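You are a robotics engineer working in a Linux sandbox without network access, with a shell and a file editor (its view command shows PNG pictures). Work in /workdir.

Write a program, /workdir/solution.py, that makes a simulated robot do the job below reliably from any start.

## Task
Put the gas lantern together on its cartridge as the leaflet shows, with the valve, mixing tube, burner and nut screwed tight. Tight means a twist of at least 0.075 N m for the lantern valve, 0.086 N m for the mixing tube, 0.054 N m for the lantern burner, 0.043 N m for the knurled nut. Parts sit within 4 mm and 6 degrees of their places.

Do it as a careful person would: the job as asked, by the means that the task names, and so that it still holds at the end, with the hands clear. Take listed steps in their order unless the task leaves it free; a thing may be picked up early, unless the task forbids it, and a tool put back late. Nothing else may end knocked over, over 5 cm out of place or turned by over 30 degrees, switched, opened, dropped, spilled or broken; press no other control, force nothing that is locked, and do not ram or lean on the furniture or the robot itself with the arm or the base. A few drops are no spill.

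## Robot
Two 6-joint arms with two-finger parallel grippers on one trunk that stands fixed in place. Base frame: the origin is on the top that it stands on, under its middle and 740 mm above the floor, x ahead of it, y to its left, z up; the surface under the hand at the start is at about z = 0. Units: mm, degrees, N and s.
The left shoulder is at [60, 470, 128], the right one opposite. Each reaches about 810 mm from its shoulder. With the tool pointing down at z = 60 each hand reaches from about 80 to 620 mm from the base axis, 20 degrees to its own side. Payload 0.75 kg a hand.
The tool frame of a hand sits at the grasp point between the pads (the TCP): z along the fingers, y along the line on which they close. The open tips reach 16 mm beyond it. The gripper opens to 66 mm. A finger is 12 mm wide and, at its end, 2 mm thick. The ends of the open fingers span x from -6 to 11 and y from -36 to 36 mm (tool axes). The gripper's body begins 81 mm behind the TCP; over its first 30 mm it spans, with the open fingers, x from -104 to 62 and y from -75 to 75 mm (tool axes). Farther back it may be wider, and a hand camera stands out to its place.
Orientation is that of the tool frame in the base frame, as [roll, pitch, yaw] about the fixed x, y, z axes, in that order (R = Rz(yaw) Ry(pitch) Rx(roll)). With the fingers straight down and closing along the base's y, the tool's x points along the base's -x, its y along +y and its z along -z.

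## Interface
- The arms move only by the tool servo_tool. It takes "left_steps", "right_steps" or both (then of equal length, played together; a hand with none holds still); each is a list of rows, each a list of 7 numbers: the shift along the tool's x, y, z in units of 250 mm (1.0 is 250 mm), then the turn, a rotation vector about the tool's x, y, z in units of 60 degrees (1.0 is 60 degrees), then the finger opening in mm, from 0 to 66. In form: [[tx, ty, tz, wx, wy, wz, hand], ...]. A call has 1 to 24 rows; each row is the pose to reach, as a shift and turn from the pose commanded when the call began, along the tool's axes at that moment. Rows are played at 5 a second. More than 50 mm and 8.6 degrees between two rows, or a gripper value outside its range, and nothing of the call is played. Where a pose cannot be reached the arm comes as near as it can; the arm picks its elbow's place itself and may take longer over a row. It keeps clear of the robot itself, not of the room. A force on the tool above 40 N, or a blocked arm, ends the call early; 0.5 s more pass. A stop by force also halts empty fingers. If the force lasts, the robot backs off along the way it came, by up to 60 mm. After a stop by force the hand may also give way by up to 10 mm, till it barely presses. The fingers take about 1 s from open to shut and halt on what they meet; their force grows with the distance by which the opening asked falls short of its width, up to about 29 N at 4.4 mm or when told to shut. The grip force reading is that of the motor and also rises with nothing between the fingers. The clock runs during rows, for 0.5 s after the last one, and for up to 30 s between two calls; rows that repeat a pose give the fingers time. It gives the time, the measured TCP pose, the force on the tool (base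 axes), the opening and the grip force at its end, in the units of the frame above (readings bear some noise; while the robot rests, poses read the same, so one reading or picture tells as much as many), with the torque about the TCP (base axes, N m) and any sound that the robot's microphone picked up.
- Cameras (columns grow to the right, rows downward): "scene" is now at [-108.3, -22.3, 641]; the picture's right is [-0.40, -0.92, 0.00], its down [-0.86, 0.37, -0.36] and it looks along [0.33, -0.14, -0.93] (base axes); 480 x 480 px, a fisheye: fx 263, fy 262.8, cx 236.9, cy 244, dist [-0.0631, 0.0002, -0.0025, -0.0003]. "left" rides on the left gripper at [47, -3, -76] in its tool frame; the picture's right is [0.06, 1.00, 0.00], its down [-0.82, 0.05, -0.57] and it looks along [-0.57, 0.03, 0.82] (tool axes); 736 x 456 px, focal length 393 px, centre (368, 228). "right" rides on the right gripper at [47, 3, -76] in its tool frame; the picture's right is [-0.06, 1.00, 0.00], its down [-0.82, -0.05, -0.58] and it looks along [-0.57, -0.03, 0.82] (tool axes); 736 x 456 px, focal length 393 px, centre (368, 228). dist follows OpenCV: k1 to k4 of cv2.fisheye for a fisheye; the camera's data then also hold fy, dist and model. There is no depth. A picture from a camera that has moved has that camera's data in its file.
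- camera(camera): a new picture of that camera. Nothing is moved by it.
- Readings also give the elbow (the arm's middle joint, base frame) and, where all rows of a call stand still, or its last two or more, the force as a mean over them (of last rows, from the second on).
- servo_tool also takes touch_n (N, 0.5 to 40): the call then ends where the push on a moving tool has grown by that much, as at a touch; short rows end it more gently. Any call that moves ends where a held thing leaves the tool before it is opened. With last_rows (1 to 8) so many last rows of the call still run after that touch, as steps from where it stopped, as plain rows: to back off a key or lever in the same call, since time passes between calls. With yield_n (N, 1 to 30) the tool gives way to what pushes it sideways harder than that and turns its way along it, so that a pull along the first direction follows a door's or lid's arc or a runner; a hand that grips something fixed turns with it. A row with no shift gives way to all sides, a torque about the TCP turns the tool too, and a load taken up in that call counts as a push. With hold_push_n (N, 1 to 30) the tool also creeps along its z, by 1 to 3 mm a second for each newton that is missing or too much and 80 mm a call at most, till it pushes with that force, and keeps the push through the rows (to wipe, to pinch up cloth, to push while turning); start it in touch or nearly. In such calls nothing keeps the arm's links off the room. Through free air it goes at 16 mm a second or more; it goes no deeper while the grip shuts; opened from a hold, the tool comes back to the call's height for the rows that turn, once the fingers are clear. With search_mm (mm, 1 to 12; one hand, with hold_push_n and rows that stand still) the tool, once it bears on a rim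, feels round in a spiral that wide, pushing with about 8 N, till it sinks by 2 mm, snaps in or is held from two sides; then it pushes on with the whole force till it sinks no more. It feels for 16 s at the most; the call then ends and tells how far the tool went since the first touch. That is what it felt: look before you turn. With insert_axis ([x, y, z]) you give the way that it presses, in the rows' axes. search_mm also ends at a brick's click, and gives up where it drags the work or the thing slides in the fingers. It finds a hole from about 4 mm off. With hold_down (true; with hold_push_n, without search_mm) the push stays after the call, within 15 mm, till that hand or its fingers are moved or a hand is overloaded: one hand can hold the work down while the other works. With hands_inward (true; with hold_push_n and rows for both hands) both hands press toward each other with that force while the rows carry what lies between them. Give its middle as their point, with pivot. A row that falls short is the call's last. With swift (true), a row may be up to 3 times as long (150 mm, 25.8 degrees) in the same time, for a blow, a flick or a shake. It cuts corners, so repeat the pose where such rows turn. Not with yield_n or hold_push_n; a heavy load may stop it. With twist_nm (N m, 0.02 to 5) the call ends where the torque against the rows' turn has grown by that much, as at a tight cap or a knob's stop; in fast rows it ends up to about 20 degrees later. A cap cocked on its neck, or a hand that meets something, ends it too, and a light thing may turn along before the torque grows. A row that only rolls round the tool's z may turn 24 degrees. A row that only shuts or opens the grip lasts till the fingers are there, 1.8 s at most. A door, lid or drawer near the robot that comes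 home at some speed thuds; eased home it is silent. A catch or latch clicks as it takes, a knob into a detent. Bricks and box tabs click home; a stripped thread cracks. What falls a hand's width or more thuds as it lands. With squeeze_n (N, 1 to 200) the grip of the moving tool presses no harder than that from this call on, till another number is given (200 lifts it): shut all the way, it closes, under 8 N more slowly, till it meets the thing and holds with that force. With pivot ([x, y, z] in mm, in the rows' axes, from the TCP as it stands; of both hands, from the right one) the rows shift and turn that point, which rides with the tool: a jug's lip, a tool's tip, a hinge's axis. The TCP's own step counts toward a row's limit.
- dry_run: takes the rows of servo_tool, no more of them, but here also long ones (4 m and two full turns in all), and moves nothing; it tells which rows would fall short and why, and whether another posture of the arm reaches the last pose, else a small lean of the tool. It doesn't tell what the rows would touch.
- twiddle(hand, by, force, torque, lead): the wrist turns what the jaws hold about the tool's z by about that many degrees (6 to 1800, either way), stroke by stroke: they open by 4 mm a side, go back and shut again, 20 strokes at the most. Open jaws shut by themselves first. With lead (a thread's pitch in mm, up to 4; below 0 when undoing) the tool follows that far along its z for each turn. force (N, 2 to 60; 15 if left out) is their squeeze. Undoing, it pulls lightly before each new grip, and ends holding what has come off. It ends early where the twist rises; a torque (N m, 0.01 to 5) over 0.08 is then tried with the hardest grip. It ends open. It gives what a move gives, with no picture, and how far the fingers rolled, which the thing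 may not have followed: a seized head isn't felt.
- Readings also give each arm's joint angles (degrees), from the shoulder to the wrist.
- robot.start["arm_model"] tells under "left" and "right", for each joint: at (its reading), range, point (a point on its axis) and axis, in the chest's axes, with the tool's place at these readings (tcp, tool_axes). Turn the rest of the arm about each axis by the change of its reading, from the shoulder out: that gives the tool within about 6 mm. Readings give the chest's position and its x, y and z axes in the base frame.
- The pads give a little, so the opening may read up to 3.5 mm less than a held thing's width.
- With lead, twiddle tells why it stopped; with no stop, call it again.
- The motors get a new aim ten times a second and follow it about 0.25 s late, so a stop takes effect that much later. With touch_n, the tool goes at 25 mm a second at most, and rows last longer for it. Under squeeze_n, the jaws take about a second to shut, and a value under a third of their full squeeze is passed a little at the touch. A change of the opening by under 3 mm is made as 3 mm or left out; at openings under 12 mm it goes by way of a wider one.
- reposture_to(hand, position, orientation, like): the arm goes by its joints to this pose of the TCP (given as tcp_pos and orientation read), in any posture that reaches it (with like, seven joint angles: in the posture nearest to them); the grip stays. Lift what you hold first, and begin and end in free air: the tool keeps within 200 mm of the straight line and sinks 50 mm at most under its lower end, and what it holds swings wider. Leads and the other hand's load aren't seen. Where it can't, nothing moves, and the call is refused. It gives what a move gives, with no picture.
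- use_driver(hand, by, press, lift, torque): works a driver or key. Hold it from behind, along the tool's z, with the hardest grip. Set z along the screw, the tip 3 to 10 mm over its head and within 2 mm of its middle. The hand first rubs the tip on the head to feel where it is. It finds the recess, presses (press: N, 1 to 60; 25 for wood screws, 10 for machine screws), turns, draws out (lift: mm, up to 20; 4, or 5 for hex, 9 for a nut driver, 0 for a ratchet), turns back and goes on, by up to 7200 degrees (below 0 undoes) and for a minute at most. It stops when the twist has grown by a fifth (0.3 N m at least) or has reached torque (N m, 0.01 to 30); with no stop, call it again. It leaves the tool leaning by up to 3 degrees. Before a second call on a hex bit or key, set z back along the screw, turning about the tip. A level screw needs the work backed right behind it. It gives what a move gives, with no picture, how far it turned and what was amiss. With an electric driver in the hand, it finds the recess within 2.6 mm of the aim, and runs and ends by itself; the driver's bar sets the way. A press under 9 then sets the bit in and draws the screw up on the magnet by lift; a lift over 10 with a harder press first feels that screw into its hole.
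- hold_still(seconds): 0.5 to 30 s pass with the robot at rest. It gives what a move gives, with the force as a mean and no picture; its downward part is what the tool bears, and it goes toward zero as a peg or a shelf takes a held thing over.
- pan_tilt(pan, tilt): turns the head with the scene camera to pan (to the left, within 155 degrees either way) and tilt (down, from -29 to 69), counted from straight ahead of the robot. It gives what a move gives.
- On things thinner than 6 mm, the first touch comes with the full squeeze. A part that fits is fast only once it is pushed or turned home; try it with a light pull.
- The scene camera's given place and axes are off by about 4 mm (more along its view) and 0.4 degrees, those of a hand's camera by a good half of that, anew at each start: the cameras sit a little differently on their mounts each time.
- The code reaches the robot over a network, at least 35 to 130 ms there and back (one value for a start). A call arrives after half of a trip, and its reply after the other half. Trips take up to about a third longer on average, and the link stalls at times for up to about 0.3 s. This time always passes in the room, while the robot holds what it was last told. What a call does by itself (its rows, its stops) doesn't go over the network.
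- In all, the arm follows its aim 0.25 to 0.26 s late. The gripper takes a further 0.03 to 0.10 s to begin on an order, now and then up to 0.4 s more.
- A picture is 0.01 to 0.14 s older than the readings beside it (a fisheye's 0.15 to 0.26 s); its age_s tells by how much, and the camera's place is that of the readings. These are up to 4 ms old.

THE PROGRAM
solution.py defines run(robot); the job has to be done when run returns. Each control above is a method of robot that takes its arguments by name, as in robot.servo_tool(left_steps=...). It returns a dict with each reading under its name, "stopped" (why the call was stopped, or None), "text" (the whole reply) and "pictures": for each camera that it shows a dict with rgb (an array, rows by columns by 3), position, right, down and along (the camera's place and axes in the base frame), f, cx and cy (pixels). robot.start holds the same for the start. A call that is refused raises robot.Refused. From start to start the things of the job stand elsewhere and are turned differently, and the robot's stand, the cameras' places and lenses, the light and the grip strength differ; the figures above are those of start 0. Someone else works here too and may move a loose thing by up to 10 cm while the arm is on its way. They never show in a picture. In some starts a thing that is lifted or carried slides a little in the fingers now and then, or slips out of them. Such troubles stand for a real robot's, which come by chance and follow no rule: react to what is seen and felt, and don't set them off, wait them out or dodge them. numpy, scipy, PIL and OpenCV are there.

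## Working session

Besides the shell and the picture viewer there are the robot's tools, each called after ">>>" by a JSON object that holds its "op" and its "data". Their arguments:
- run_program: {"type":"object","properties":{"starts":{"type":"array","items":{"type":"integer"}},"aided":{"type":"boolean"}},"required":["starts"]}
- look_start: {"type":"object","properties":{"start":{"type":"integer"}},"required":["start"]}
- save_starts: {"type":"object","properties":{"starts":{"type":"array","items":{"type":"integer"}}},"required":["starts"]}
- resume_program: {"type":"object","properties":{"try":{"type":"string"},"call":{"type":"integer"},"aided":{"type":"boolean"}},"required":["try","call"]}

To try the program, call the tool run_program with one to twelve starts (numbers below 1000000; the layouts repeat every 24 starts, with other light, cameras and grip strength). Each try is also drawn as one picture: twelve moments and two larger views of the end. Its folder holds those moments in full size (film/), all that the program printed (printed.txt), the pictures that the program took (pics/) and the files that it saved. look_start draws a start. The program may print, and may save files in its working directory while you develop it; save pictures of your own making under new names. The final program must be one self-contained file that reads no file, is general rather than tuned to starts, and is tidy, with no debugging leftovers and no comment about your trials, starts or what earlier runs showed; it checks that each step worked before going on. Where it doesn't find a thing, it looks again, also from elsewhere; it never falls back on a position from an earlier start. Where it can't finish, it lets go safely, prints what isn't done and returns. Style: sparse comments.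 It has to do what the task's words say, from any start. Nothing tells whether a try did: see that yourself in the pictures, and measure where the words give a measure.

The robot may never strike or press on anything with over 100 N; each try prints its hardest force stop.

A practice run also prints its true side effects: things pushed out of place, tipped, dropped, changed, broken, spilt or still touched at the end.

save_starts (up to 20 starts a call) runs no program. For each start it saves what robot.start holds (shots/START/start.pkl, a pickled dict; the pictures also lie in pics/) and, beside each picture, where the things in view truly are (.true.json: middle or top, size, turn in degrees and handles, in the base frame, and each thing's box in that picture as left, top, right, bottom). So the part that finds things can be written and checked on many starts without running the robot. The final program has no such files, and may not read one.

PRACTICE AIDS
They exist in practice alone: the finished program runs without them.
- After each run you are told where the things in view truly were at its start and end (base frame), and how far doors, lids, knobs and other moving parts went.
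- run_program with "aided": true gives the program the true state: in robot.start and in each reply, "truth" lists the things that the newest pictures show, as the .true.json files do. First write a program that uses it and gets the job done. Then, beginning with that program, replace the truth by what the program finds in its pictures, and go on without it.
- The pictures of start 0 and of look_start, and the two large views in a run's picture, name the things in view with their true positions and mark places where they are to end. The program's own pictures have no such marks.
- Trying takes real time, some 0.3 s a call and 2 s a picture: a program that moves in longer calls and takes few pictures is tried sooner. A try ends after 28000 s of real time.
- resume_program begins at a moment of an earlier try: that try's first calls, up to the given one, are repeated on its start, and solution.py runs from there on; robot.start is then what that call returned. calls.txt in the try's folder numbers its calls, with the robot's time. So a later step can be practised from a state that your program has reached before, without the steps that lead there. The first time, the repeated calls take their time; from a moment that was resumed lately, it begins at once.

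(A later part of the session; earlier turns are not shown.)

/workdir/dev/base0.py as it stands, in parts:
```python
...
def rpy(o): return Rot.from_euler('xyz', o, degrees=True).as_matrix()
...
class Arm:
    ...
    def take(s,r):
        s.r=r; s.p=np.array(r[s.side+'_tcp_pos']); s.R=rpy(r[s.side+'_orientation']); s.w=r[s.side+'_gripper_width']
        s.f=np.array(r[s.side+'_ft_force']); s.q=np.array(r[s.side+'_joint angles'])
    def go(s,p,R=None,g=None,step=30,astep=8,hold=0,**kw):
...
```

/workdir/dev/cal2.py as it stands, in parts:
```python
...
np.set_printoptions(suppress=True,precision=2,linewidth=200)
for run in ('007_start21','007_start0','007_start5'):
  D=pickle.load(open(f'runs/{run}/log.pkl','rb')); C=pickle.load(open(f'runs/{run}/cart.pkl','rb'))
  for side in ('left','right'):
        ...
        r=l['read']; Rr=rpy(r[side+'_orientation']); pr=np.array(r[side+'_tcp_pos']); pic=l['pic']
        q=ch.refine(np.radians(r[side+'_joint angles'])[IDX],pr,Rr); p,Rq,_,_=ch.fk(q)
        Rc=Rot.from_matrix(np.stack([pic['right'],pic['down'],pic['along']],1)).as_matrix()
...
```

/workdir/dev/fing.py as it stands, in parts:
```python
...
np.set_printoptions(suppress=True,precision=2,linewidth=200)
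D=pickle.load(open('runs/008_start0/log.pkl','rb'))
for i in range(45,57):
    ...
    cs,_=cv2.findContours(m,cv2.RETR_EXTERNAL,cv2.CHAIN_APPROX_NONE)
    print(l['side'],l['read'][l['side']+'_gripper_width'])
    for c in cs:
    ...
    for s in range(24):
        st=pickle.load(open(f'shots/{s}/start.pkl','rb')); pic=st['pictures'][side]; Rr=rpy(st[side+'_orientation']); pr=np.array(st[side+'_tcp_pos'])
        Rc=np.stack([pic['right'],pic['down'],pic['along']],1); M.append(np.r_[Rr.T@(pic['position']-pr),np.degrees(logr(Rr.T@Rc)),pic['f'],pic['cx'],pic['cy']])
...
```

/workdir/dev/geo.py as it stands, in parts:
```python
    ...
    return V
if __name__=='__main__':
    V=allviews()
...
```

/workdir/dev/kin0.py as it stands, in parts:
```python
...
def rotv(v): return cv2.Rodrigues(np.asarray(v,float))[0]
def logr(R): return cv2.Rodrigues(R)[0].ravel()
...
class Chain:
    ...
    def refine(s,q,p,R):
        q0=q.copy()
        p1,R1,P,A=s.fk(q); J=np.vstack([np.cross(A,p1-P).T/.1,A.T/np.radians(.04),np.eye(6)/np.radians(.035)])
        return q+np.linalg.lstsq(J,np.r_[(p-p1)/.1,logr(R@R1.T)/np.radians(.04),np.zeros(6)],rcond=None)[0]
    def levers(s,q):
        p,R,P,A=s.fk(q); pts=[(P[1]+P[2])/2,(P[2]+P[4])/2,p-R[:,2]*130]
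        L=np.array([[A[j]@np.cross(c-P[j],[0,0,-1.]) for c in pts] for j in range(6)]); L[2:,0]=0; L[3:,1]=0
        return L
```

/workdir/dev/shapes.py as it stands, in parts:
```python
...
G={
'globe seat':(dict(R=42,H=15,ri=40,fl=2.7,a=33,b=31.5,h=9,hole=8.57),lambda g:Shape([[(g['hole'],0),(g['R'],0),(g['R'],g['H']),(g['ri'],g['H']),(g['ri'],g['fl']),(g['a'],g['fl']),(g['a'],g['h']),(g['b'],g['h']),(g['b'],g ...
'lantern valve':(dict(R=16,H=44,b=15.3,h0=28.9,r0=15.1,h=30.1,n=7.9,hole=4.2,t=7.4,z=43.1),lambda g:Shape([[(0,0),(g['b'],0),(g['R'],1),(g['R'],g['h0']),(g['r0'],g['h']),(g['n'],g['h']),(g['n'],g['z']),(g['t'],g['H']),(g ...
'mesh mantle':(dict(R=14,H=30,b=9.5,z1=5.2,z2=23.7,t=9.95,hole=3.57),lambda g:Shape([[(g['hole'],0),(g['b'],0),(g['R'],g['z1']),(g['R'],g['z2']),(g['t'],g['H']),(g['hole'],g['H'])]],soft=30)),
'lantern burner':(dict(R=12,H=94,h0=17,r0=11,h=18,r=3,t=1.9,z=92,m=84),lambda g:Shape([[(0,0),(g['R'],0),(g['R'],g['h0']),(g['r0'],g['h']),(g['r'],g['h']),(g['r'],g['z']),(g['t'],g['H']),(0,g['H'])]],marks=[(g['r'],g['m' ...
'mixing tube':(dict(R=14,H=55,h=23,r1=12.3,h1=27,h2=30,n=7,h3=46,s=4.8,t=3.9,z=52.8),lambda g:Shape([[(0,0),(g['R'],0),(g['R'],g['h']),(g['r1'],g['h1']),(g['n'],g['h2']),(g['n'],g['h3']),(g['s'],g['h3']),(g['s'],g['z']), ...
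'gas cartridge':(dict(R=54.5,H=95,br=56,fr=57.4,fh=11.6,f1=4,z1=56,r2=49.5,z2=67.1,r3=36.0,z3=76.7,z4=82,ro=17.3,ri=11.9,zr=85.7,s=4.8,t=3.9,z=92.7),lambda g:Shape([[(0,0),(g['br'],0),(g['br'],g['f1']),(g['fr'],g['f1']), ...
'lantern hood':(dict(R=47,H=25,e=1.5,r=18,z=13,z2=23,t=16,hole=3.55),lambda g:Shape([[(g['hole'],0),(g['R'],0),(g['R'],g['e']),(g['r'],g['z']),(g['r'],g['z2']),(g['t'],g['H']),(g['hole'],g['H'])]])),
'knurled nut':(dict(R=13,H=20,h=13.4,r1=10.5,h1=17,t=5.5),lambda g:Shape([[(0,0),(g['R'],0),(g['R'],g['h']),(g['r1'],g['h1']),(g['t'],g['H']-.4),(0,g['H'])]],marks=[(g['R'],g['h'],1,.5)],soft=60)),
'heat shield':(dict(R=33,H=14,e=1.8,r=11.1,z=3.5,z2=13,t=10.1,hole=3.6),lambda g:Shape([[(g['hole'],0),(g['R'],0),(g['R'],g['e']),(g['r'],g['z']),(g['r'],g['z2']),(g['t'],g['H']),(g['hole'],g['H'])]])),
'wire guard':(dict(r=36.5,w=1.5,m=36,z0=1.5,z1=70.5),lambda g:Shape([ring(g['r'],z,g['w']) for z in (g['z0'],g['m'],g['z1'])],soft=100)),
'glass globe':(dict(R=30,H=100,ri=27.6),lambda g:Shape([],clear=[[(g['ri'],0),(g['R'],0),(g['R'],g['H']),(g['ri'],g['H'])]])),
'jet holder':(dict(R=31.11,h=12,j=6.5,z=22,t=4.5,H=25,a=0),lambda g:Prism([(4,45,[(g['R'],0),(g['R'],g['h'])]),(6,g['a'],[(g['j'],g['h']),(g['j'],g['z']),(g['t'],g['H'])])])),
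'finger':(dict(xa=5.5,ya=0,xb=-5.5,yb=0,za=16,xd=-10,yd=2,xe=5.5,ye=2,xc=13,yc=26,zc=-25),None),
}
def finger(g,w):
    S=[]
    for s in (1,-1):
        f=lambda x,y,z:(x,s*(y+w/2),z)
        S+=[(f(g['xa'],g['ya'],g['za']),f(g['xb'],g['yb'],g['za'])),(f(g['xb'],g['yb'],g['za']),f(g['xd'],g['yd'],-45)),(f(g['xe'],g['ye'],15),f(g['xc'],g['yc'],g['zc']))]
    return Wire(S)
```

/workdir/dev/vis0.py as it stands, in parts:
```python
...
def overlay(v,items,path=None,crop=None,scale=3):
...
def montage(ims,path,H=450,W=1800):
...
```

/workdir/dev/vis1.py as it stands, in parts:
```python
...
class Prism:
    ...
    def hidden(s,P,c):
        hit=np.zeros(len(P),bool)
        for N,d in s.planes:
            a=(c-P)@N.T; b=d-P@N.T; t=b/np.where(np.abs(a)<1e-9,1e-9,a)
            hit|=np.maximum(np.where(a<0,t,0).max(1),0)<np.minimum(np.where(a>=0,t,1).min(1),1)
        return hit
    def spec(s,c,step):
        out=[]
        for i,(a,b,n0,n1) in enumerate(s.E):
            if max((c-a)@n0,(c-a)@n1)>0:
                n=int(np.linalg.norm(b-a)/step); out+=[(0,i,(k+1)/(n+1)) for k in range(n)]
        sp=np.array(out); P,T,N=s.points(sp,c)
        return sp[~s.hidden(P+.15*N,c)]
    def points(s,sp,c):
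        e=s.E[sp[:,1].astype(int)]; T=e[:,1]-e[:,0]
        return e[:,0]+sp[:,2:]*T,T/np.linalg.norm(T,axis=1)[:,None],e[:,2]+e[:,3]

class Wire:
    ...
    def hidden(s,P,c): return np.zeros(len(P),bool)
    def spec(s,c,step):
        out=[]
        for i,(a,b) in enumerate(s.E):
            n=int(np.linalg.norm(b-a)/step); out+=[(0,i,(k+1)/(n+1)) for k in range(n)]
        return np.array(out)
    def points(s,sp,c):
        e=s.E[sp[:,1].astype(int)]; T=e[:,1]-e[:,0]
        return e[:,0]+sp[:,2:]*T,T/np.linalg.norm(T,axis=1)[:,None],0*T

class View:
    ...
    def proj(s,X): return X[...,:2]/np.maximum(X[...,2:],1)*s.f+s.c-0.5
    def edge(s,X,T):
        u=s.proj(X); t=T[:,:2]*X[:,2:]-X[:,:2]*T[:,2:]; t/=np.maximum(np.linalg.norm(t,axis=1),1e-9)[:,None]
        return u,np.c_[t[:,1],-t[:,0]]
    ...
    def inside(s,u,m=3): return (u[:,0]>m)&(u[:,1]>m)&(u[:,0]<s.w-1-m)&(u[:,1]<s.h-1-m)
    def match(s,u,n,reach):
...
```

```bash
cd /workdir; sed -i "s/dict(xa=5.5,ya=0,xb=-5.5,yb=0,za=16,xd=-10,yd=2,xe=5.5,ye=2,xc=13,yc=26,zc=-25)/dict(xa=7.5,ya=0,xb=-3,yb=0,za=16,xd=-25,yd=6.3,xe=7.5,ye=1.5,xc=16.5,yc=15,zc=-22)/" dev/shapes.py; cat > dev/ba.py <<'EOF'
import pickle,sys,os,json,numpy as np,cv2
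sys.path.insert(0,'dev')
from shapes import *
np.set_printoptions(suppress=True,precision=2,linewidth=220)
MOUNT={'left':(np.array([47.2,-2.6,-76.1]),rotv(np.radians([-28.08,-26.48,83.65]))),'right':(np.array([47.0,2.8,-77.0]),rotv(np.radians([-26.88,-28.55,90.22])))}
def skew(v): return np.array([[0,-v[2],v[1]],[v[2],0,-v[0]],[-v[1],v[0],0]])
def fingermask(w,side,mount,shape=(456,736)):
    pm,Rm=mount; m=np.zeros(shape,np.uint8)
    for s in (1,-1):
        P=np.array([(7.5,0,16.5),(-3,0,16.5),(-27,6.5,-48),(-27,60,-48),(30,60,-48),(29,18,-45),(19.5,20,-36),(7.5,1.5,16.5)],float); P[:,1]=s*(P[:,1]+w/2)
        X=(P-pm)@Rm; u=X[:,:2]/X[:,2:]*392.8+[367.5,227.5]; cv2.fillPoly(m,[u.round().astype(np.int32)],1)
    return cv2.dilate(m,np.ones((13,13),np.uint8))
NK=6+6+6+3
def campose(ch,side,q,x):
    L=ch.levers(q)@[.4,.4,1]/500
    p,R,P,A=ch.fk(q+np.radians(x[:6]+x[6:12]*L)); pm,Rm=mountof(side,x)
    return p+R@pm+x[18:21],R@Rm
def mountof(side,x):
    pm,Rm=MOUNT[side]; return pm+x[15:18],rotv(np.radians(x[12:15]))@Rm
def load():
    pics=[]; runs={}
    for run in ('007_start21','007_start0','007_start5','008_start0'):
        D=pickle.load(open(f'runs/{run}/log.pkl','rb')); key=run[4:]
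        if key not in runs: runs[key]=dict(ch={s:Chain(D['model'][s]) for s in MOUNT},x={s:np.zeros(NK) for s in MOUNT},pos={n:np.array([*t['centre'][:2],np.radians(t['yaw'])]) for n,t in D['truth'].items() if n in G})
        for i,l in enumerate(D['log']):
            if l['tag'] in('rep','rot') and i%4: continue
            side=l['side']; r=l['read']; ch=runs[key]['ch'][side]
            q=ch.refine(np.radians(r[side+'_joint angles'])[IDX],np.array(r[side+'_tcp_pos']),rpy(r[side+'_orientation']))
            pics.append(dict(run=key,src=run,i=i,side=side,q=q,pic=l['pic'],w=r[side+'_gripper_width'],tag=l['tag'],f=np.array(r[side+'_ft_force']),skip=['glass globe'] if run=='008_start0' and i>=39 else []))
    return runs,pics
def partpose(pos): return rotv([0,0,pos[2]]),np.r_[pos[:2],0]
def rows(v,X,n):
    g=np.c_[n,-(n*X[:,:2]).sum(1)/X[:,2]]*v.f/X[:,2:]
    return g
def corr(v,sh,R,t,reach,mask,others=()):
    c=-R.T@t; sp=sh.spec(c,np.linalg.norm(t)/v.f*4)
    if len(sp)<10: return None
    P,T,_=sh.points(sp,c); X=P@R.T+t; u,n=v.edge(X,T@R.T); ok=v.inside(u)&(X[:,2]>20)
    if mask is not None:
        ui=np.clip(u.round().astype(int),0,[v.w-1,v.h-1]); ok&=mask[ui[:,1],ui[:,0]]==0
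    for sh2,R2,t2 in others:
        if ok.any(): ok[ok]=~sh2.hidden((X[ok]-t2)@R2,-R2.T@t2)
    if ok.sum()<15: return None
    sp,u,n=sp[ok],u[ok],n[ok]; off,g=v.match(u,n,reach); k=g>1.5
    if k.sum()<12: return None
    return sp[k],(u+off[:,None]*n)[k],n[k],(g/(g+6))[k],np.mean((g>1.5)&(np.abs(off)<1))
def resid(v,sh,R,t,C):
    sp,m,n=C[:3]; P,_,_=sh.points(sp,-R.T@t); X=P@R.T+t; return ((v.proj(X)-m)*n).sum(1),X
def step(runs,pics,geo,reach,freegeo,sig,names,save=None):
    idx={};N=0
    def add(k,n):
        nonlocal N; idx[k]=np.arange(N,N+n); N+=n
    for rk,r in runs.items():
        for s in MOUNT: add((rk,s),NK)
        for n in r['pos']: add((rk,n),3)
    for n in G: add(n,len(geo[n]))
    for i in range(len(pics)): add(i,6)
    H=np.zeros((N,N)); b=np.zeros(N)
    def acc(ii,J,r,w):
        H[np.ix_(ii,ii)]+=J.T@(J*w[:,None]); b[ii]-=J.T@(w*r)
    sh={n:G[n][1](geo[n]) for n in G if n!='finger'}
    shd={n:[G[n][1]({**geo[n],k:geo[n][k]+.02}) for k in geo[n]] for n in sh} if freegeo else None
    stat={}; E=[]
    for i,p in enumerate(pics):
        r=runs[p['run']]; side=p['side']; x=r['x'][side]; ch=r['ch'][side]; v=View(p['pic'])
        pk,Rk=campose(ch,side,p['q'],x)
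        if 'p' not in p: p['p'],p['R']=pk,Rk
        e=np.r_[p['p']-pk,logr(p['R']@Rk.T)]; Jk=np.zeros((6,NK))
        for j in range(NK):
            x2=x.copy(); x2[j]+=.01; p2,R2=campose(ch,side,p['q'],x2); Jk[:,j]=np.r_[p2-pk,logr(R2@Rk.T)]/.01
        acc(np.r_[idx[i],idx[p['run'],side]],np.c_[np.eye(6),-Jk],e,1/np.r_[[sig[0]]*3,[np.radians(sig[1])]*3]**2); E.append(np.r_[e[:3],np.degrees(e[3:])]); p['e']=E[-1]
        mount=mountof(side,x); mask=fingermask(p['w'],side,mount); Rc,pc=p['R'],p['p']; items=[]
        for n in r['pos']:
            if n in p['skip']: continue
            Rw,tw=partpose(r['pos'][n]); R,t=Rc.T@Rw,Rc.T@(tw-pc); mid=t+R[:,2]*sh[n].V[:,1].max()/2
            if mid[2]>40 and np.linalg.norm(mid)<420 and v.inside(v.proj(mid[None]),-60)[0]: items.append((n,R,t))
        p['items']=items
        for n,R,t in items:
            if n not in names: continue
            C=corr(v,sh[n],R,t,reach,mask,[(sh[m],R2,t2) for m,R2,t2 in items if m!=n and np.linalg.norm(t2)<np.linalg.norm(t)+40])
            if C is None: continue
            res,X=resid(v,sh[n],R,t,C); g=rows(v,X,C[2])@Rc.T; Xw=X@Rc.T
            J=np.c_[-g,-np.cross(Xw,g),g[:,:2],np.cross(Xw+pc-np.r_[r['pos'][n][:2],0],g)[:,2]*(n=='jet holder')]; ii=np.r_[idx[i],idx[p['run'],n]]
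            if freegeo:
                J=np.c_[J,np.array([(resid(v,s2,R,t,C)[0]-res)/.02 for s2 in shd[n]]).T]; ii=np.r_[ii,idx[n]]
            acc(ii,J,res,C[3]/(1+(res/(reach/5))**2)/1.**2); stat.setdefault(n,[]).append([np.median(np.abs(res)),C[4]])
        pm,Rm=mount; R,t=Rm.T,-Rm.T@pm; F=finger(geo['finger'],p['w']); C=corr(v,F,R,t,max(reach,3),None)
        if C is not None and (p['w']>15):
            res,X=resid(v,F,R,t,C); g=rows(v,X,C[2])@Rm.T; Xw=X@Rm.T
            J=np.c_[-np.cross(Xw,g)*np.radians(1),-g,np.array([(resid(v,finger({**geo['finger'],k:geo['finger'][k]+.02},p['w']),R,t,C)[0]-res)/.02 for k in geo['finger']]).T]
            acc(np.r_[idx[p['run'],side][12:18],idx['finger']],J,res,C[3]/(1+(res/(reach/4))**2)*(.03 if p['w']>60 else .5)); stat.setdefault('finger',[]).append([np.median(np.abs(res)),C[4]])
    for rk,r in runs.items():
        for s in MOUNT: acc(idx[rk,s],np.eye(NK),r['x'][s],1/np.r_[[2]*6,[3]*6,[.3]*3,[2]*3,[.3]*3]**2)
        r.setdefault('pos0',{n:v.copy() for n,v in r['pos'].items()})
        for n in r['pos']: acc(idx[rk,n],np.eye(3),r['pos'][n]-r['pos0'][n],1/np.array([.3,.3,.02])**2)
    for n in G:
        acc(idx[n],np.eye(len(geo[n])),np.array([geo[n][k]-G[n][0][k] for k in geo[n]]),np.array([1e6 if (not freegeo and n!='finger') or k=='za' else 1/.3**2 if k=='H' else 1/1.5**2 for k in geo[n]]))
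    d=np.linalg.solve(H,b)
    for rk,r in runs.items():
        for s in MOUNT: r['x'][s]+=d[idx[rk,s]]
        for n in r['pos']: r['pos'][n]+=d[idx[rk,n]]
    for n in G:
        for k,j in zip(geo[n],idx[n]): geo[n][k]+=d[j]
    for i,p in enumerate(pics): p['p']=p['p']+d[idx[i][:3]]; p['R']=rotv(d[idx[i][3:]])@p['R']
    print('reach',reach,'kin resid',np.std(E,0),{n.split()[-1]:np.median(s,0).round(2).tolist() for n,s in stat.items()},flush=True)
def report(runs,geo):
    for rk,r in runs.items():
        for s in MOUNT: x=r['x'][s]; print(rk,s,'off',x[:6],'sag',x[6:12],'cam',x[12:18],'base',x[18:])
    for n in G: print(n,{k:round(float(v),2) for k,v in geo[n].items()})
def save(runs,pics,geo,f): pickle.dump((runs,[{k:v for k,v in p.items() if k!='pic'} for p in pics],geo),open(f,'wb'))
def restore(f):
    _,pics=load(); runs,P,geo=pickle.load(open(f,'rb'))
    for p,q in zip(pics,P): p.update(q)
    return runs,pics,geo
if __name__=='__main__':
    runs,pics=load(); geo={n:dict(G[n][0]) for n in G}
    from scipy.optimize import least_squares
    for rk,r in runs.items():
        C=pickle.load(open(f'runs/007_{rk}/cart.pkl','rb'))
        for side in MOUNT:
            obs=[(p['q'],C[p['i']]) for p in pics if p['src']=='007_'+rk and p['side']==side and C[p['i']][2]>.55]
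            def f(x):
                out=[]
                for q,(R,t,_) in obs:
                    pc,Rc=campose(r['ch'][side],side,q,x); out+=[np.degrees(Rc@R[:,2])[:2]/.3,(Rc@(t+R[:,2]*86)+pc-[178,0,86])/[.5,.5,1.5]]
                return np.r_[np.concatenate(out),x/np.r_[[2]*6,[1]*6,[.3]*3,[2]*3,[.3]*3]]
            r['x'][side]=least_squares(f,np.zeros(NK),loss='soft_l1').x
    easy=['gas cartridge','lantern valve','globe seat','lantern hood','jet holder','mixing tube','knurled nut']
    for reach in (12,10,8,6,5): step(runs,pics,geo,reach,False,(.3,.08),easy)
    for reach in (5,4,3): step(runs,pics,geo,reach,False,(.5,.15),list(G))
    for reach in (3,3,2.5,2.5): step(runs,pics,geo,reach,True,(.5,.15),list(G))
    report(runs,geo); save(runs,pics,geo,'dev/ba.pkl')
EOF
time python3 dev/ba.py
```

```text
reach 12 kin resid [0. 0. 0. 0. 0. 0.] {'tube': [3.72, 0.14], 'nut': [3.9, 0.12], 'cartridge': [0.74, 0.61], 'finger': [3.65, 0.11], 'valve': [2.99, 0.16], 'holder': [2.94, 0.1], 'seat': [3.25, 0.16], 'hood': [3.08, 0.17]}
reach 10 kin resid [0.19 0.22 0.32 0.06 0.06 0.07] {'tube': [2.87, 0.16], 'nut': [2.93, 0.16], 'cartridge': [0.48, 0.76], 'finger': [0.37, 0.87], 'valve': [2.54, 0.18], 'holder': [1.77, 0.31], 'seat': [2.63, 0.2], 'hood': [1.4, 0.37]}
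reach 8 kin resid [0.2  0.24 0.35 0.06 0.06 0.09] {'tube': [2.16, 0.2], 'nut': [2.36, 0.18], 'cartridge': [0.45, 0.81], 'finger': [0.2, 0.99], 'valve': [1.99, 0.22], 'holder': [1.21, 0.4], 'seat': [2.15, 0.23], 'hood': [0.55, 0.84]}
reach 6 kin resid [0.19 0.24 0.32 0.06 0.06 0.1 ] {'tube': [1.65, 0.25], 'nut': [1.77, 0.24], 'cartridge': [0.43, 0.85], 'finger': [0.2, 0.99], 'valve': [1.55, 0.28], 'holder': [0.78, 0.43], 'seat': [1.65, 0.28], 'hood': [0.33, 0.89]}
reach 5 kin resid [0.18 0.21 0.29 0.06 0.05 0.09] {'tube': [1.4, 0.28], 'nut': [1.42, 0.26], 'cartridge': [0.42, 0.86], 'finger': [0.19, 0.99], 'valve': [1.32, 0.31], 'holder': [0.65, 0.46], 'seat': [1.41, 0.35], 'hood': [0.3, 0.91]}
reach 5 kin resid [0.17 0.19 0.26 0.06 0.05 0.09] {'guard': [1.31, 0.34], 'shield': [1.91, 0.19], 'tube': [1.42, 0.28], 'nut': [1.42, 0.26], 'cartridge': [0.42, 0.85], 'finger': [0.18, 0.99], 'valve': [1.29, 0.32], 'holder': [0.57, 0.49], 'burner': [1.63, 0.25], 'seat': [1.45, 0.33], 'globe': [1.69, 0.14], 'mantle': [1.56, 0.28], 'hood': [0.26, 0.92]}
reach 4 kin resid [0.24 0.27 0.34 0.08 0.07 0.11] {'guard': [1.08, 0.38], 'shield': [1.48, 0.22], 'tube': [1.18, 0.31], 'nut': [1.17, 0.29], 'cartridge': [0.41, 0.86], 'finger': [0.15, 0.99], 'valve': [1.12, 0.33], 'holder': [0.46, 0.51], 'burner': [1.24, 0.26], 'seat': [1.17, 0.37], 'globe': [1.22, 0.19], 'mantle': [1.25, 0.32], 'hood': [0.28, 0.93]}
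reach 3 kin resid [0.25 0.27 0.36 0.08 0.08 0.13] {'guard': [0.9, 0.42], 'shield': [1.09, 0.28], 'tube': [1.0, 0.33], 'nut': [0.96, 0.29], 'cartridge': [0.4, 0.88], 'finger': [0.14, 0.99], 'valve': [1.01, 0.34], 'holder': [0.38, 0.51], 'burner': [1.06, 0.3], 'seat': [0.9, 0.43], 'globe': [0.84, 0.21], 'mantle': [0.99, 0.35], 'hood': [0.27, 0.93]}
reach 3 kin resid [0.24 0.26 0.35 0.08 0.07 0.13] {'guard': [0.88, 0.42], 'shield': [1.06, 0.28], 'tube': [1.01, 0.32], 'nut': [0.96, 0.3], 'cartridge': [0.39, 0.88], 'finger': [0.14, 0.99], 'valve': [1.0, 0.33], 'holder': [0.36, 0.51], 'burner': [0.98, 0.31], 'seat': [0.75, 0.46], 'globe': [0.85, 0.23], 'mantle': [1.01, 0.35], 'hood': [0.27, 0.93]}
reach 3 kin resid [0.22 0.25 0.33 0.08 0.07 0.14] {'guard': [0.87, 0.42], 'shield': [1.05, 0.29], 'tube': [0.99, 0.33], 'nut': [0.95, 0.29], 'cartridge': [0.32, 0.9], 'finger': [0.14, 0.99], 'valve': [0.98, 0.35], 'holder': [0.33, 0.52], 'burner': [1.01, 0.32], 'seat': [0.9, 0.46], 'globe': [0.77, 0.23], 'mantle': [1.0, 0.35], 'hood': [0.22, 0.93]}
reach 2.5 kin resid [0.22 0.26 0.32 0.08 0.07 0.14] {'guard': [0.78, 0.44], 'shield': [0.93, 0.33], 'tube': [0.91, 0.34], 'nut': [0.87, 0.31], 'cartridge': [0.3, 0.91], 'finger': [0.14, 0.99], 'valve': [0.86, 0.32], 'holder': [0.26, 0.51], 'burner': [0.83, 0.34], 'seat': [0.76, 0.44], 'globe': [0.91, 0.24], 'mantle': [0.89, 0.37], 'hood': [0.21, 0.93]}
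reach 2.5 kin resid [0.22 0.25 0.3  0.08 0.07 0.14] {'guard': [0.78, 0.43], 'shield': [0.91, 0.34], 'tube': [0.89, 0.33], 'nut': [0.86, 0.31], 'cartridge': [0.29, 0.92], 'finger': [0.14, 0.99], 'valve': [0.82, 0.33], 'holder': [0.26, 0.51], 'burner': [0.85, 0.33], 'seat': [0.76, 0.43], 'globe': [0.69, 0.27], 'mantle': [0.89, 0.36], 'hood': [0.21, 0.93]}
start21 left off [-1.37  1.13 -1.44 -0.4   2.87 -2.29] sag [ 0.   -0.34  0.58 -2.07 -0.39  0.  ] cam [-0.01 -0.03  0.09 -0.12  2.93 -0.09] base [ 0.41 -0.28  0.04]
start21 right off [ 0.42 -0.05 -0.53 -0.32 -2.34  3.16] sag [0.   0.03 0.69 0.48 0.99 0.  ] cam [-0.16  0.03 -0.07  1.12 -0.66  2.18] base [-0.04  0.12  0.38]
start0 left off [ 0.28  0.48 -0.31 -1.49 -0.78  1.36] sag [ 0.   -0.24 -0.31 -2.32 -0.72 -0.  ] cam [ 0.07 -0.24 -0.24  0.87  0.78 -2.12] base [ 0.82 -0.31  0.35]
start0 right off [-1.28 -0.25 -0.43  1.46 -0.47  3.39] sag [ 0.   -0.21  0.98  0.73  0.46 -0.  ] cam [-0.34  0.09 -0.1   0.62  0.56  3.  ] base [-0.82  0.06  0.02]
start5 left off [-1.25  0.64 -1.15 -0.47  1.72  2.48] sag [ 0.   -0.46  1.1  -2.51 -1.32  0.  ] cam [-0.02  0.1   0.13 -1.73 -0.32  3.97] base [ 0.04 -0.65  0.12]
start5 right off [-1.34  0.74 -0.85 -0.06  2.01 -0.22] sag [ 0.   -0.19  0.37 -0.86  1.51  0.  ] cam [-0.01  0.18 -0.13 -1.69 -0.33  2.34] base [-0.09  0.47 -0.01]
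globe seat {'R': 42.13, 'H': 14.67, 'ri': 40.05, 'fl': 2.3, 'a': 33.17, 'b': 31.57, 'h': 8.67, 'hole': 8.54}
lantern valve {'R': 16.09, 'H': 44.05, 'b': 15.21, 'h0': 28.65, 'r0': 15.06, 'h': 29.92, 'n': 7.94, 'hole': 4.24, 't': 7.47, 'z': 42.99}
mesh mantle {'R': 13.86, 'H': 29.98, 'b': 9.14, 'z1': 5.27, 'z2': 23.69, 't': 9.88, 'hole': 3.48}
lantern burner {'R': 11.85, 'H': 94.18, 'h0': 17.13, 'r0': 11.0, 'h': 17.28, 'r': 2.83, 't': 2.06, 'z': 92.32, 'm': 83.65}
mixing tube {'R': 13.92, 'H': 54.56, 'h': 22.63, 'r1': 12.22, 'h1': 27.12, 'h2': 29.83, 'n': 6.95, 'h3': 45.88, 's': 4.82, 't': 3.84, 'z': 52.54}
gas cartridge {'R': 54.33, 'H': 94.99, 'br': 56.97, 'fr': 57.26, 'fh': 11.66, 'f1': 1.99, 'z1': 55.95, 'r2': 49.53, 'z2': 67.17, 'r3': 36.26, 'z3': 76.76, 'z4': 81.65, 'ro': 17.11, 'ri': 11.89, 'zr': 85.9, 's': 4.84, 't': 3.95, 'z': 91.82}
lantern hood {'R': 47.34, 'H': 24.65, 'e': 0.99, 'r': 18.07, 'z': 12.42, 'z2': 22.49, 't': 16.09, 'hole': 3.47}
knurled nut {'R': 12.97, 'H': 20.0, 'h': 12.64, 'r1': 10.14, 'h1': 16.73, 't': 5.5}
heat shield {'R': 32.96, 'H': 13.49, 'e': 1.14, 'r': 10.88, 'z': 2.94, 'z2': 12.38, 't': 10.15, 'hole': 3.46}
wire guard {'r': 36.41, 'w': 1.42, 'm': 36.05, 'z0': 1.48, 'z1': 70.39}
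glass globe {'R': 29.69, 'H': 99.91, 'ri': 27.39}
jet holder {'R': 31.3, 'h': 11.85, 'j': 6.49, 'z': 22.22, 't': 4.22, 'H': 25.03, 'a': -0.39}
finger {'xa': 7.5, 'ya': 0.22, 'xb': -1.37, 'yb': 0.08, 'za': 16.0, 'xd': -22.9, 'yd': 5.96, 'xe': 8.69, 'ye': 2.42, 'xc': 16.05, 'yc': 17.66, 'zc': -20.97}
real	1m29.108s
user	1m28.934s
sys	0m0.336s
```

```bash
cd /workdir; cat > dev/bav.py <<'EOF'
import sys; sys.path.insert(0,'dev')
from ba import *
runs,pics,geo=restore('dev/ba.pkl'); sh={n:G[n][1](geo[n]) for n in G if n!='finger'}
ims=[]
for i in map(int,sys.argv[1:]):
    p=pics[i]; v=View(p['pic']); im=overlay(v,[(sh[n],R,t) for n,R,t in p['items']],scale=2); cv2.putText(im,f"{i} {p['src']} {p['side']} {p['tag']}",(10,40),0,1.2,(255,255,0),2); ims.append(im)
montage(ims,'pics/a.png',H=560,W=1850)
EOF
python3 dev/bav.py 5 20 50 55 185 215
```

```text
(no output)
```

View /workdir/pics/a.png

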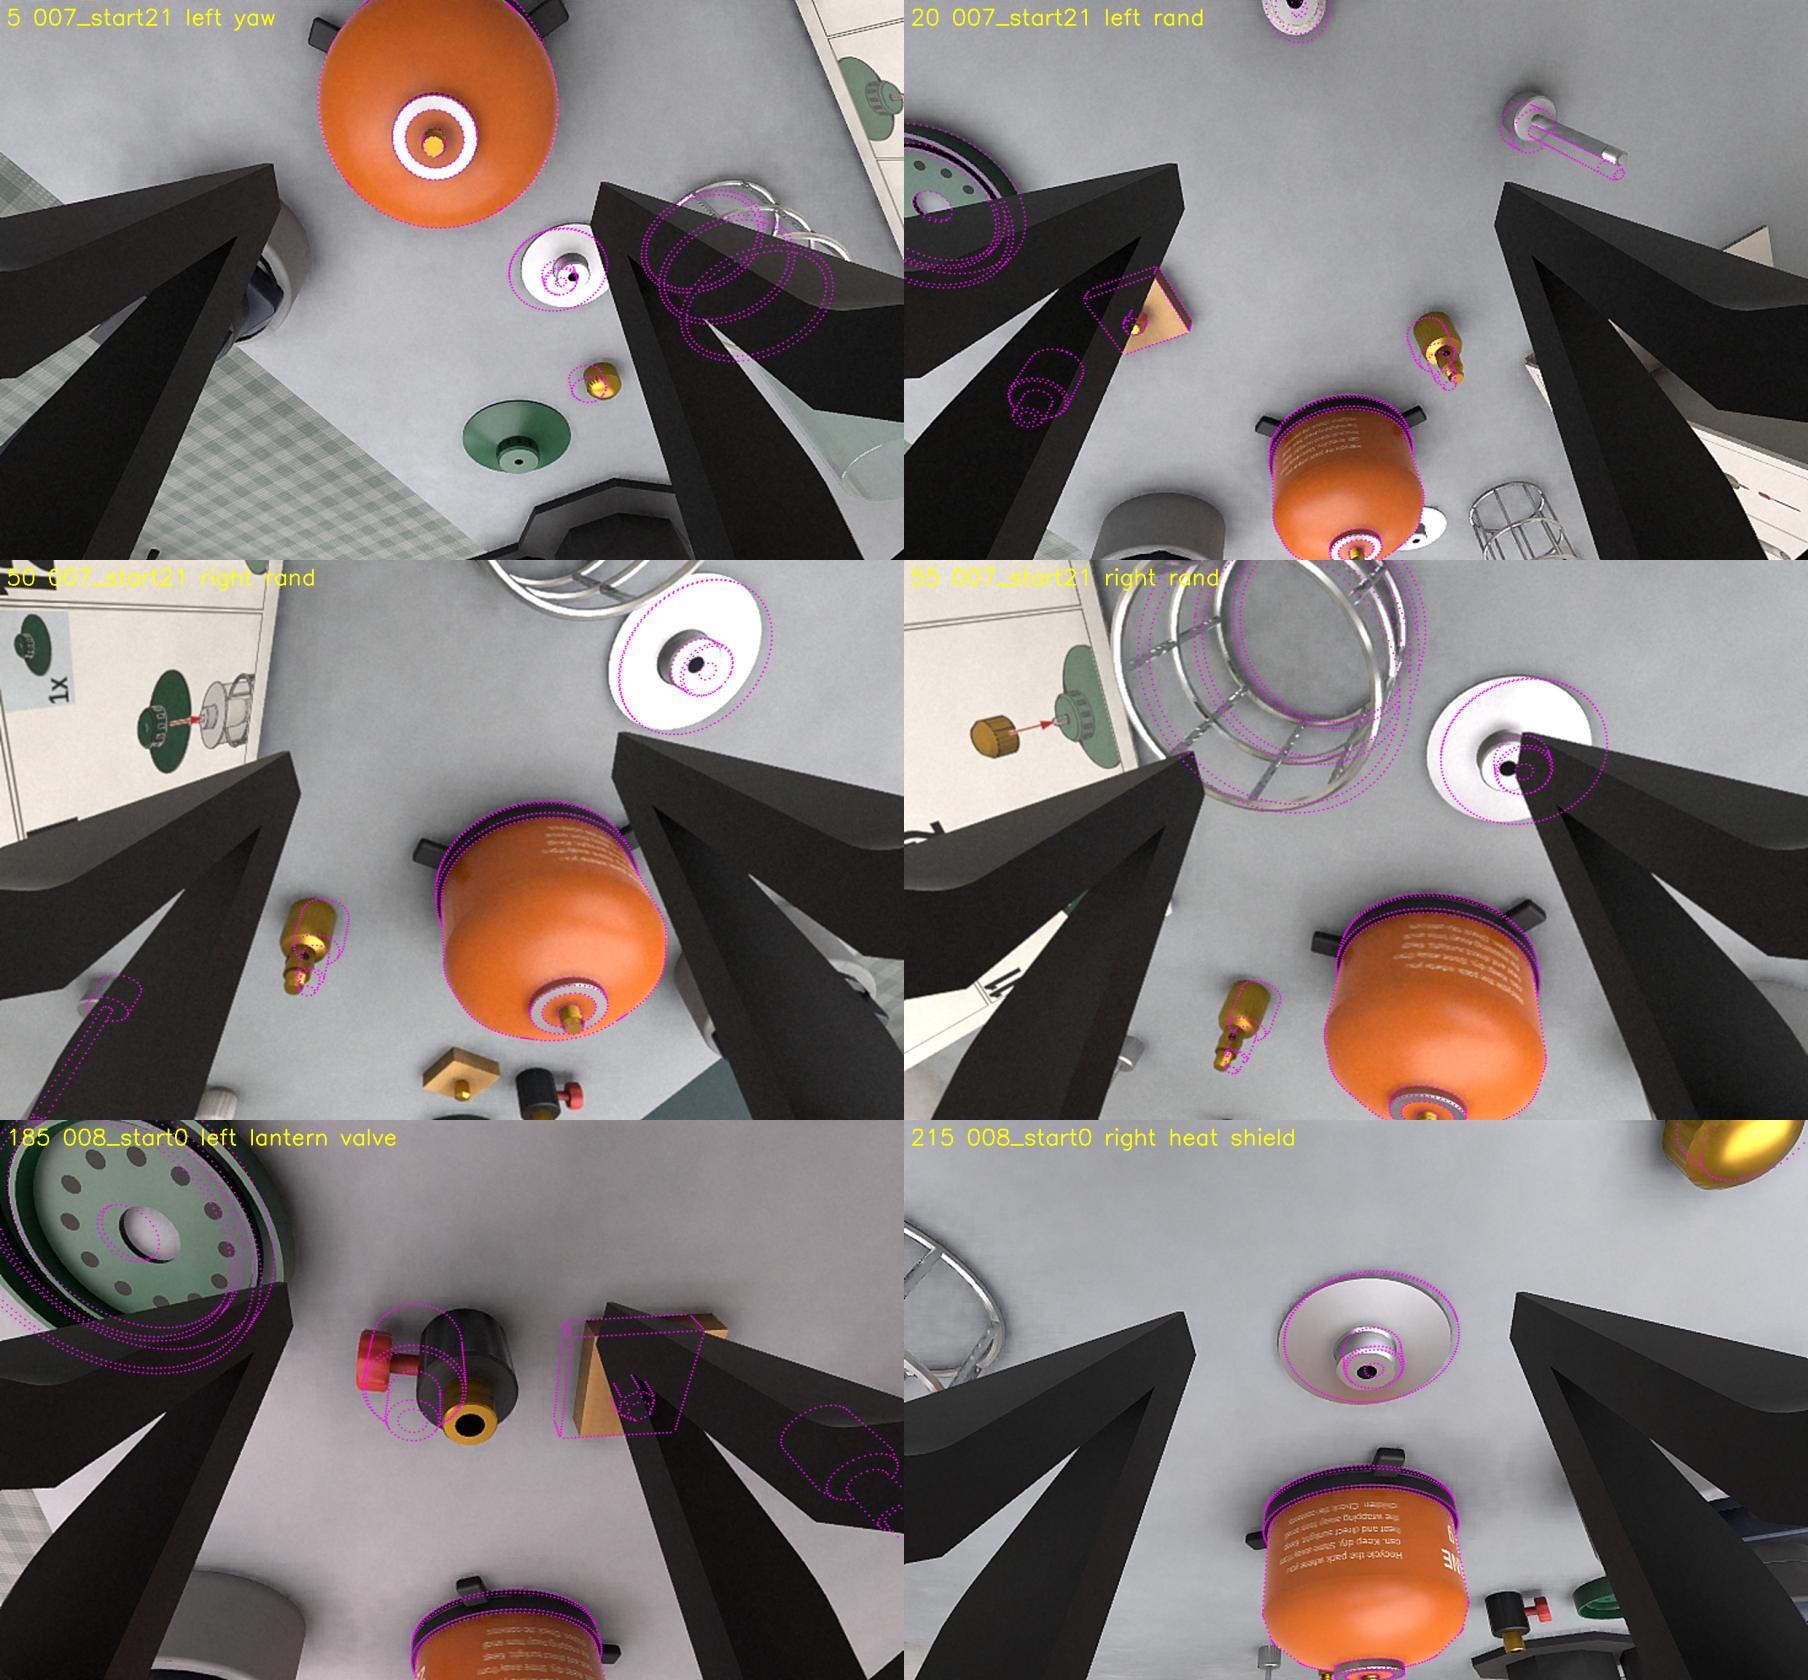

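```bash
cd /workdir; ls; ls dev runs; wc -l dev/*.py; cat dev/base0.py; cat dev/kin0.py
```

```text
dev
pics
runs
shots
solution.py
start0
dev:
ba.pkl
ba.py
base0.py
bav.py
cal1.py
cal2.py
e1.py
e2.py
e3.py
e4.py
e5.py
fing.py
geo.py
k1.py
kin0.py
shapes.py
sheet.py
vis0.py
vis1.py

runs:
002_start1
004_start21
005_start21
006_start21
007_start0
007_start21
007_start5
008_start0
  132 dev/ba.py
   32 dev/base0.py
    7 dev/bav.py
   12 dev/cal1.py
   27 dev/cal2.py
   12 dev/e1.py
   10 dev/e2.py
   20 dev/e3.py
   31 dev/e4.py
   31 dev/e5.py
   20 dev/fing.py
  101 dev/geo.py
   25 dev/k1.py
   23 dev/kin0.py
   23 dev/shapes.py
   15 dev/sheet.py
  115 dev/vis0.py
   79 dev/vis1.py
  715 total
import numpy as np, time, pickle
from scipy.spatial.transform import Rotation as Rot
from PIL import Image

def rpy(o): return Rot.from_euler('xyz', o, degrees=True).as_matrix()
def down(yaw=0., tilt=0., roll=0.):
    # yaw: heading of -x tool (camera's look direction); tilt: fingers lean toward the heading
    R0=np.array([[-1,0,0],[0,1,0],[0,0,-1.]])
    return Rot.from_euler('z',yaw,degrees=True).as_matrix()@Rot.from_euler('y',-tilt,degrees=True).as_matrix()@Rot.from_euler('x',roll,degrees=True).as_matrix()@R0

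class Arm:
    def __init__(s, robot, side):
        s.robot=robot; s.side=side; s.take(robot.start); s.cp=s.p.copy(); s.cR=s.R.copy(); s.g=s.w
    def take(s,r):
        s.r=r; s.p=np.array(r[s.side+'_tcp_pos']); s.R=rpy(r[s.side+'_orientation']); s.w=r[s.side+'_gripper_width']
        s.f=np.array(r[s.side+'_ft_force']); s.q=np.array(r[s.side+'_joint angles'])
    def go(s,p,R=None,g=None,step=30,astep=8,hold=0,**kw):
        p=np.array(p,float); R=s.cR if R is None else R; g=s.g if g is None else g
        while True:
            d=s.cR.T@(p-s.cp); w=Rot.from_matrix(s.cR.T@R).as_rotvec(degrees=True)
            n=max(1,int(np.ceil(np.linalg.norm(d)/step)),int(np.ceil(np.linalg.norm(w)/astep)))
            m=min(n,24-hold)
            rows=[list(d*k/n/250)+list(w*k/n/60)+[g] for k in range(1,m+1)]
            if m==n: rows+=[rows[-1]]*hold
            rows=[[float(x) for x in r] for r in rows]
            r=s.robot.servo_tool(**{s.side+'_steps':rows},**kw); s.take(r); s.g=g
            s.cp=s.cp+s.cR@d*m/n; s.cR=s.cR@Rot.from_rotvec(w*m/n,degrees=True).as_matrix()
            if r['stopped']:
                print('STOP',r['text']); s.cp=s.p.copy(); s.cR=s.R.copy(); return r
            if m==n: return r
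    def show(s,tag=''):
        print(tag,s.side,'t',s.r['time_s'],'cmd',s.cp.round(1),'err',(s.p-s.cp).round(1),'rot',Rot.from_matrix(s.R@s.cR.T).as_rotvec(degrees=True).round(1),'f',s.f,'q',s.q,'w',s.w)
import numpy as np,cv2
from scipy.spatial.transform import Rotation as Rot
def rotv(v): return cv2.Rodrigues(np.asarray(v,float))[0]
def logr(R): return cv2.Rodrigues(R)[0].ravel()
def rpy(o): return Rot.from_euler('xyz', o, degrees=True).as_matrix()
IDX=[0,1,3,4,5,6]
class Chain:
    def __init__(s,m,z=128.):
        s.at=np.radians(m['at'])[IDX]; s.pt=np.array(m['point'])[IDX]+[0,0,z]; a=np.array(m['axis'])[IDX]; s.ax=a/np.linalg.norm(a,axis=1)[:,None]
        s.p0=np.array(m['tcp'])+[0,0,z]; s.R0=Rot.from_matrix(np.array(m['tool_axes']).T).as_matrix(); s.lim=np.radians(m['range'])[IDX]
    def fk(s,q):
        R=np.eye(3); t=np.zeros(3); P=np.zeros((6,3)); A=np.zeros((6,3))
        for j in range(6):
            P[j]=R@s.pt[j]+t; A[j]=R@s.ax[j]; Rj=rotv(s.ax[j]*(q[j]-s.at[j])); t=t+R@(s.pt[j]-Rj@s.pt[j]); R=R@Rj
        return R@s.p0+t,R@s.R0,P,A
    def refine(s,q,p,R):
        q0=q.copy()
        p1,R1,P,A=s.fk(q); J=np.vstack([np.cross(A,p1-P).T/.1,A.T/np.radians(.04),np.eye(6)/np.radians(.035)])
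        return q+np.linalg.lstsq(J,np.r_[(p-p1)/.1,logr(R@R1.T)/np.radians(.04),np.zeros(6)],rcond=None)[0]
    def levers(s,q):
        p,R,P,A=s.fk(q); pts=[(P[1]+P[2])/2,(P[2]+P[4])/2,p-R[:,2]*130]
        L=np.array([[A[j]@np.cross(c-P[j],[0,0,-1.]) for c in pts] for j in range(6)]); L[2:,0]=0; L[3:,1]=0
        return L
```

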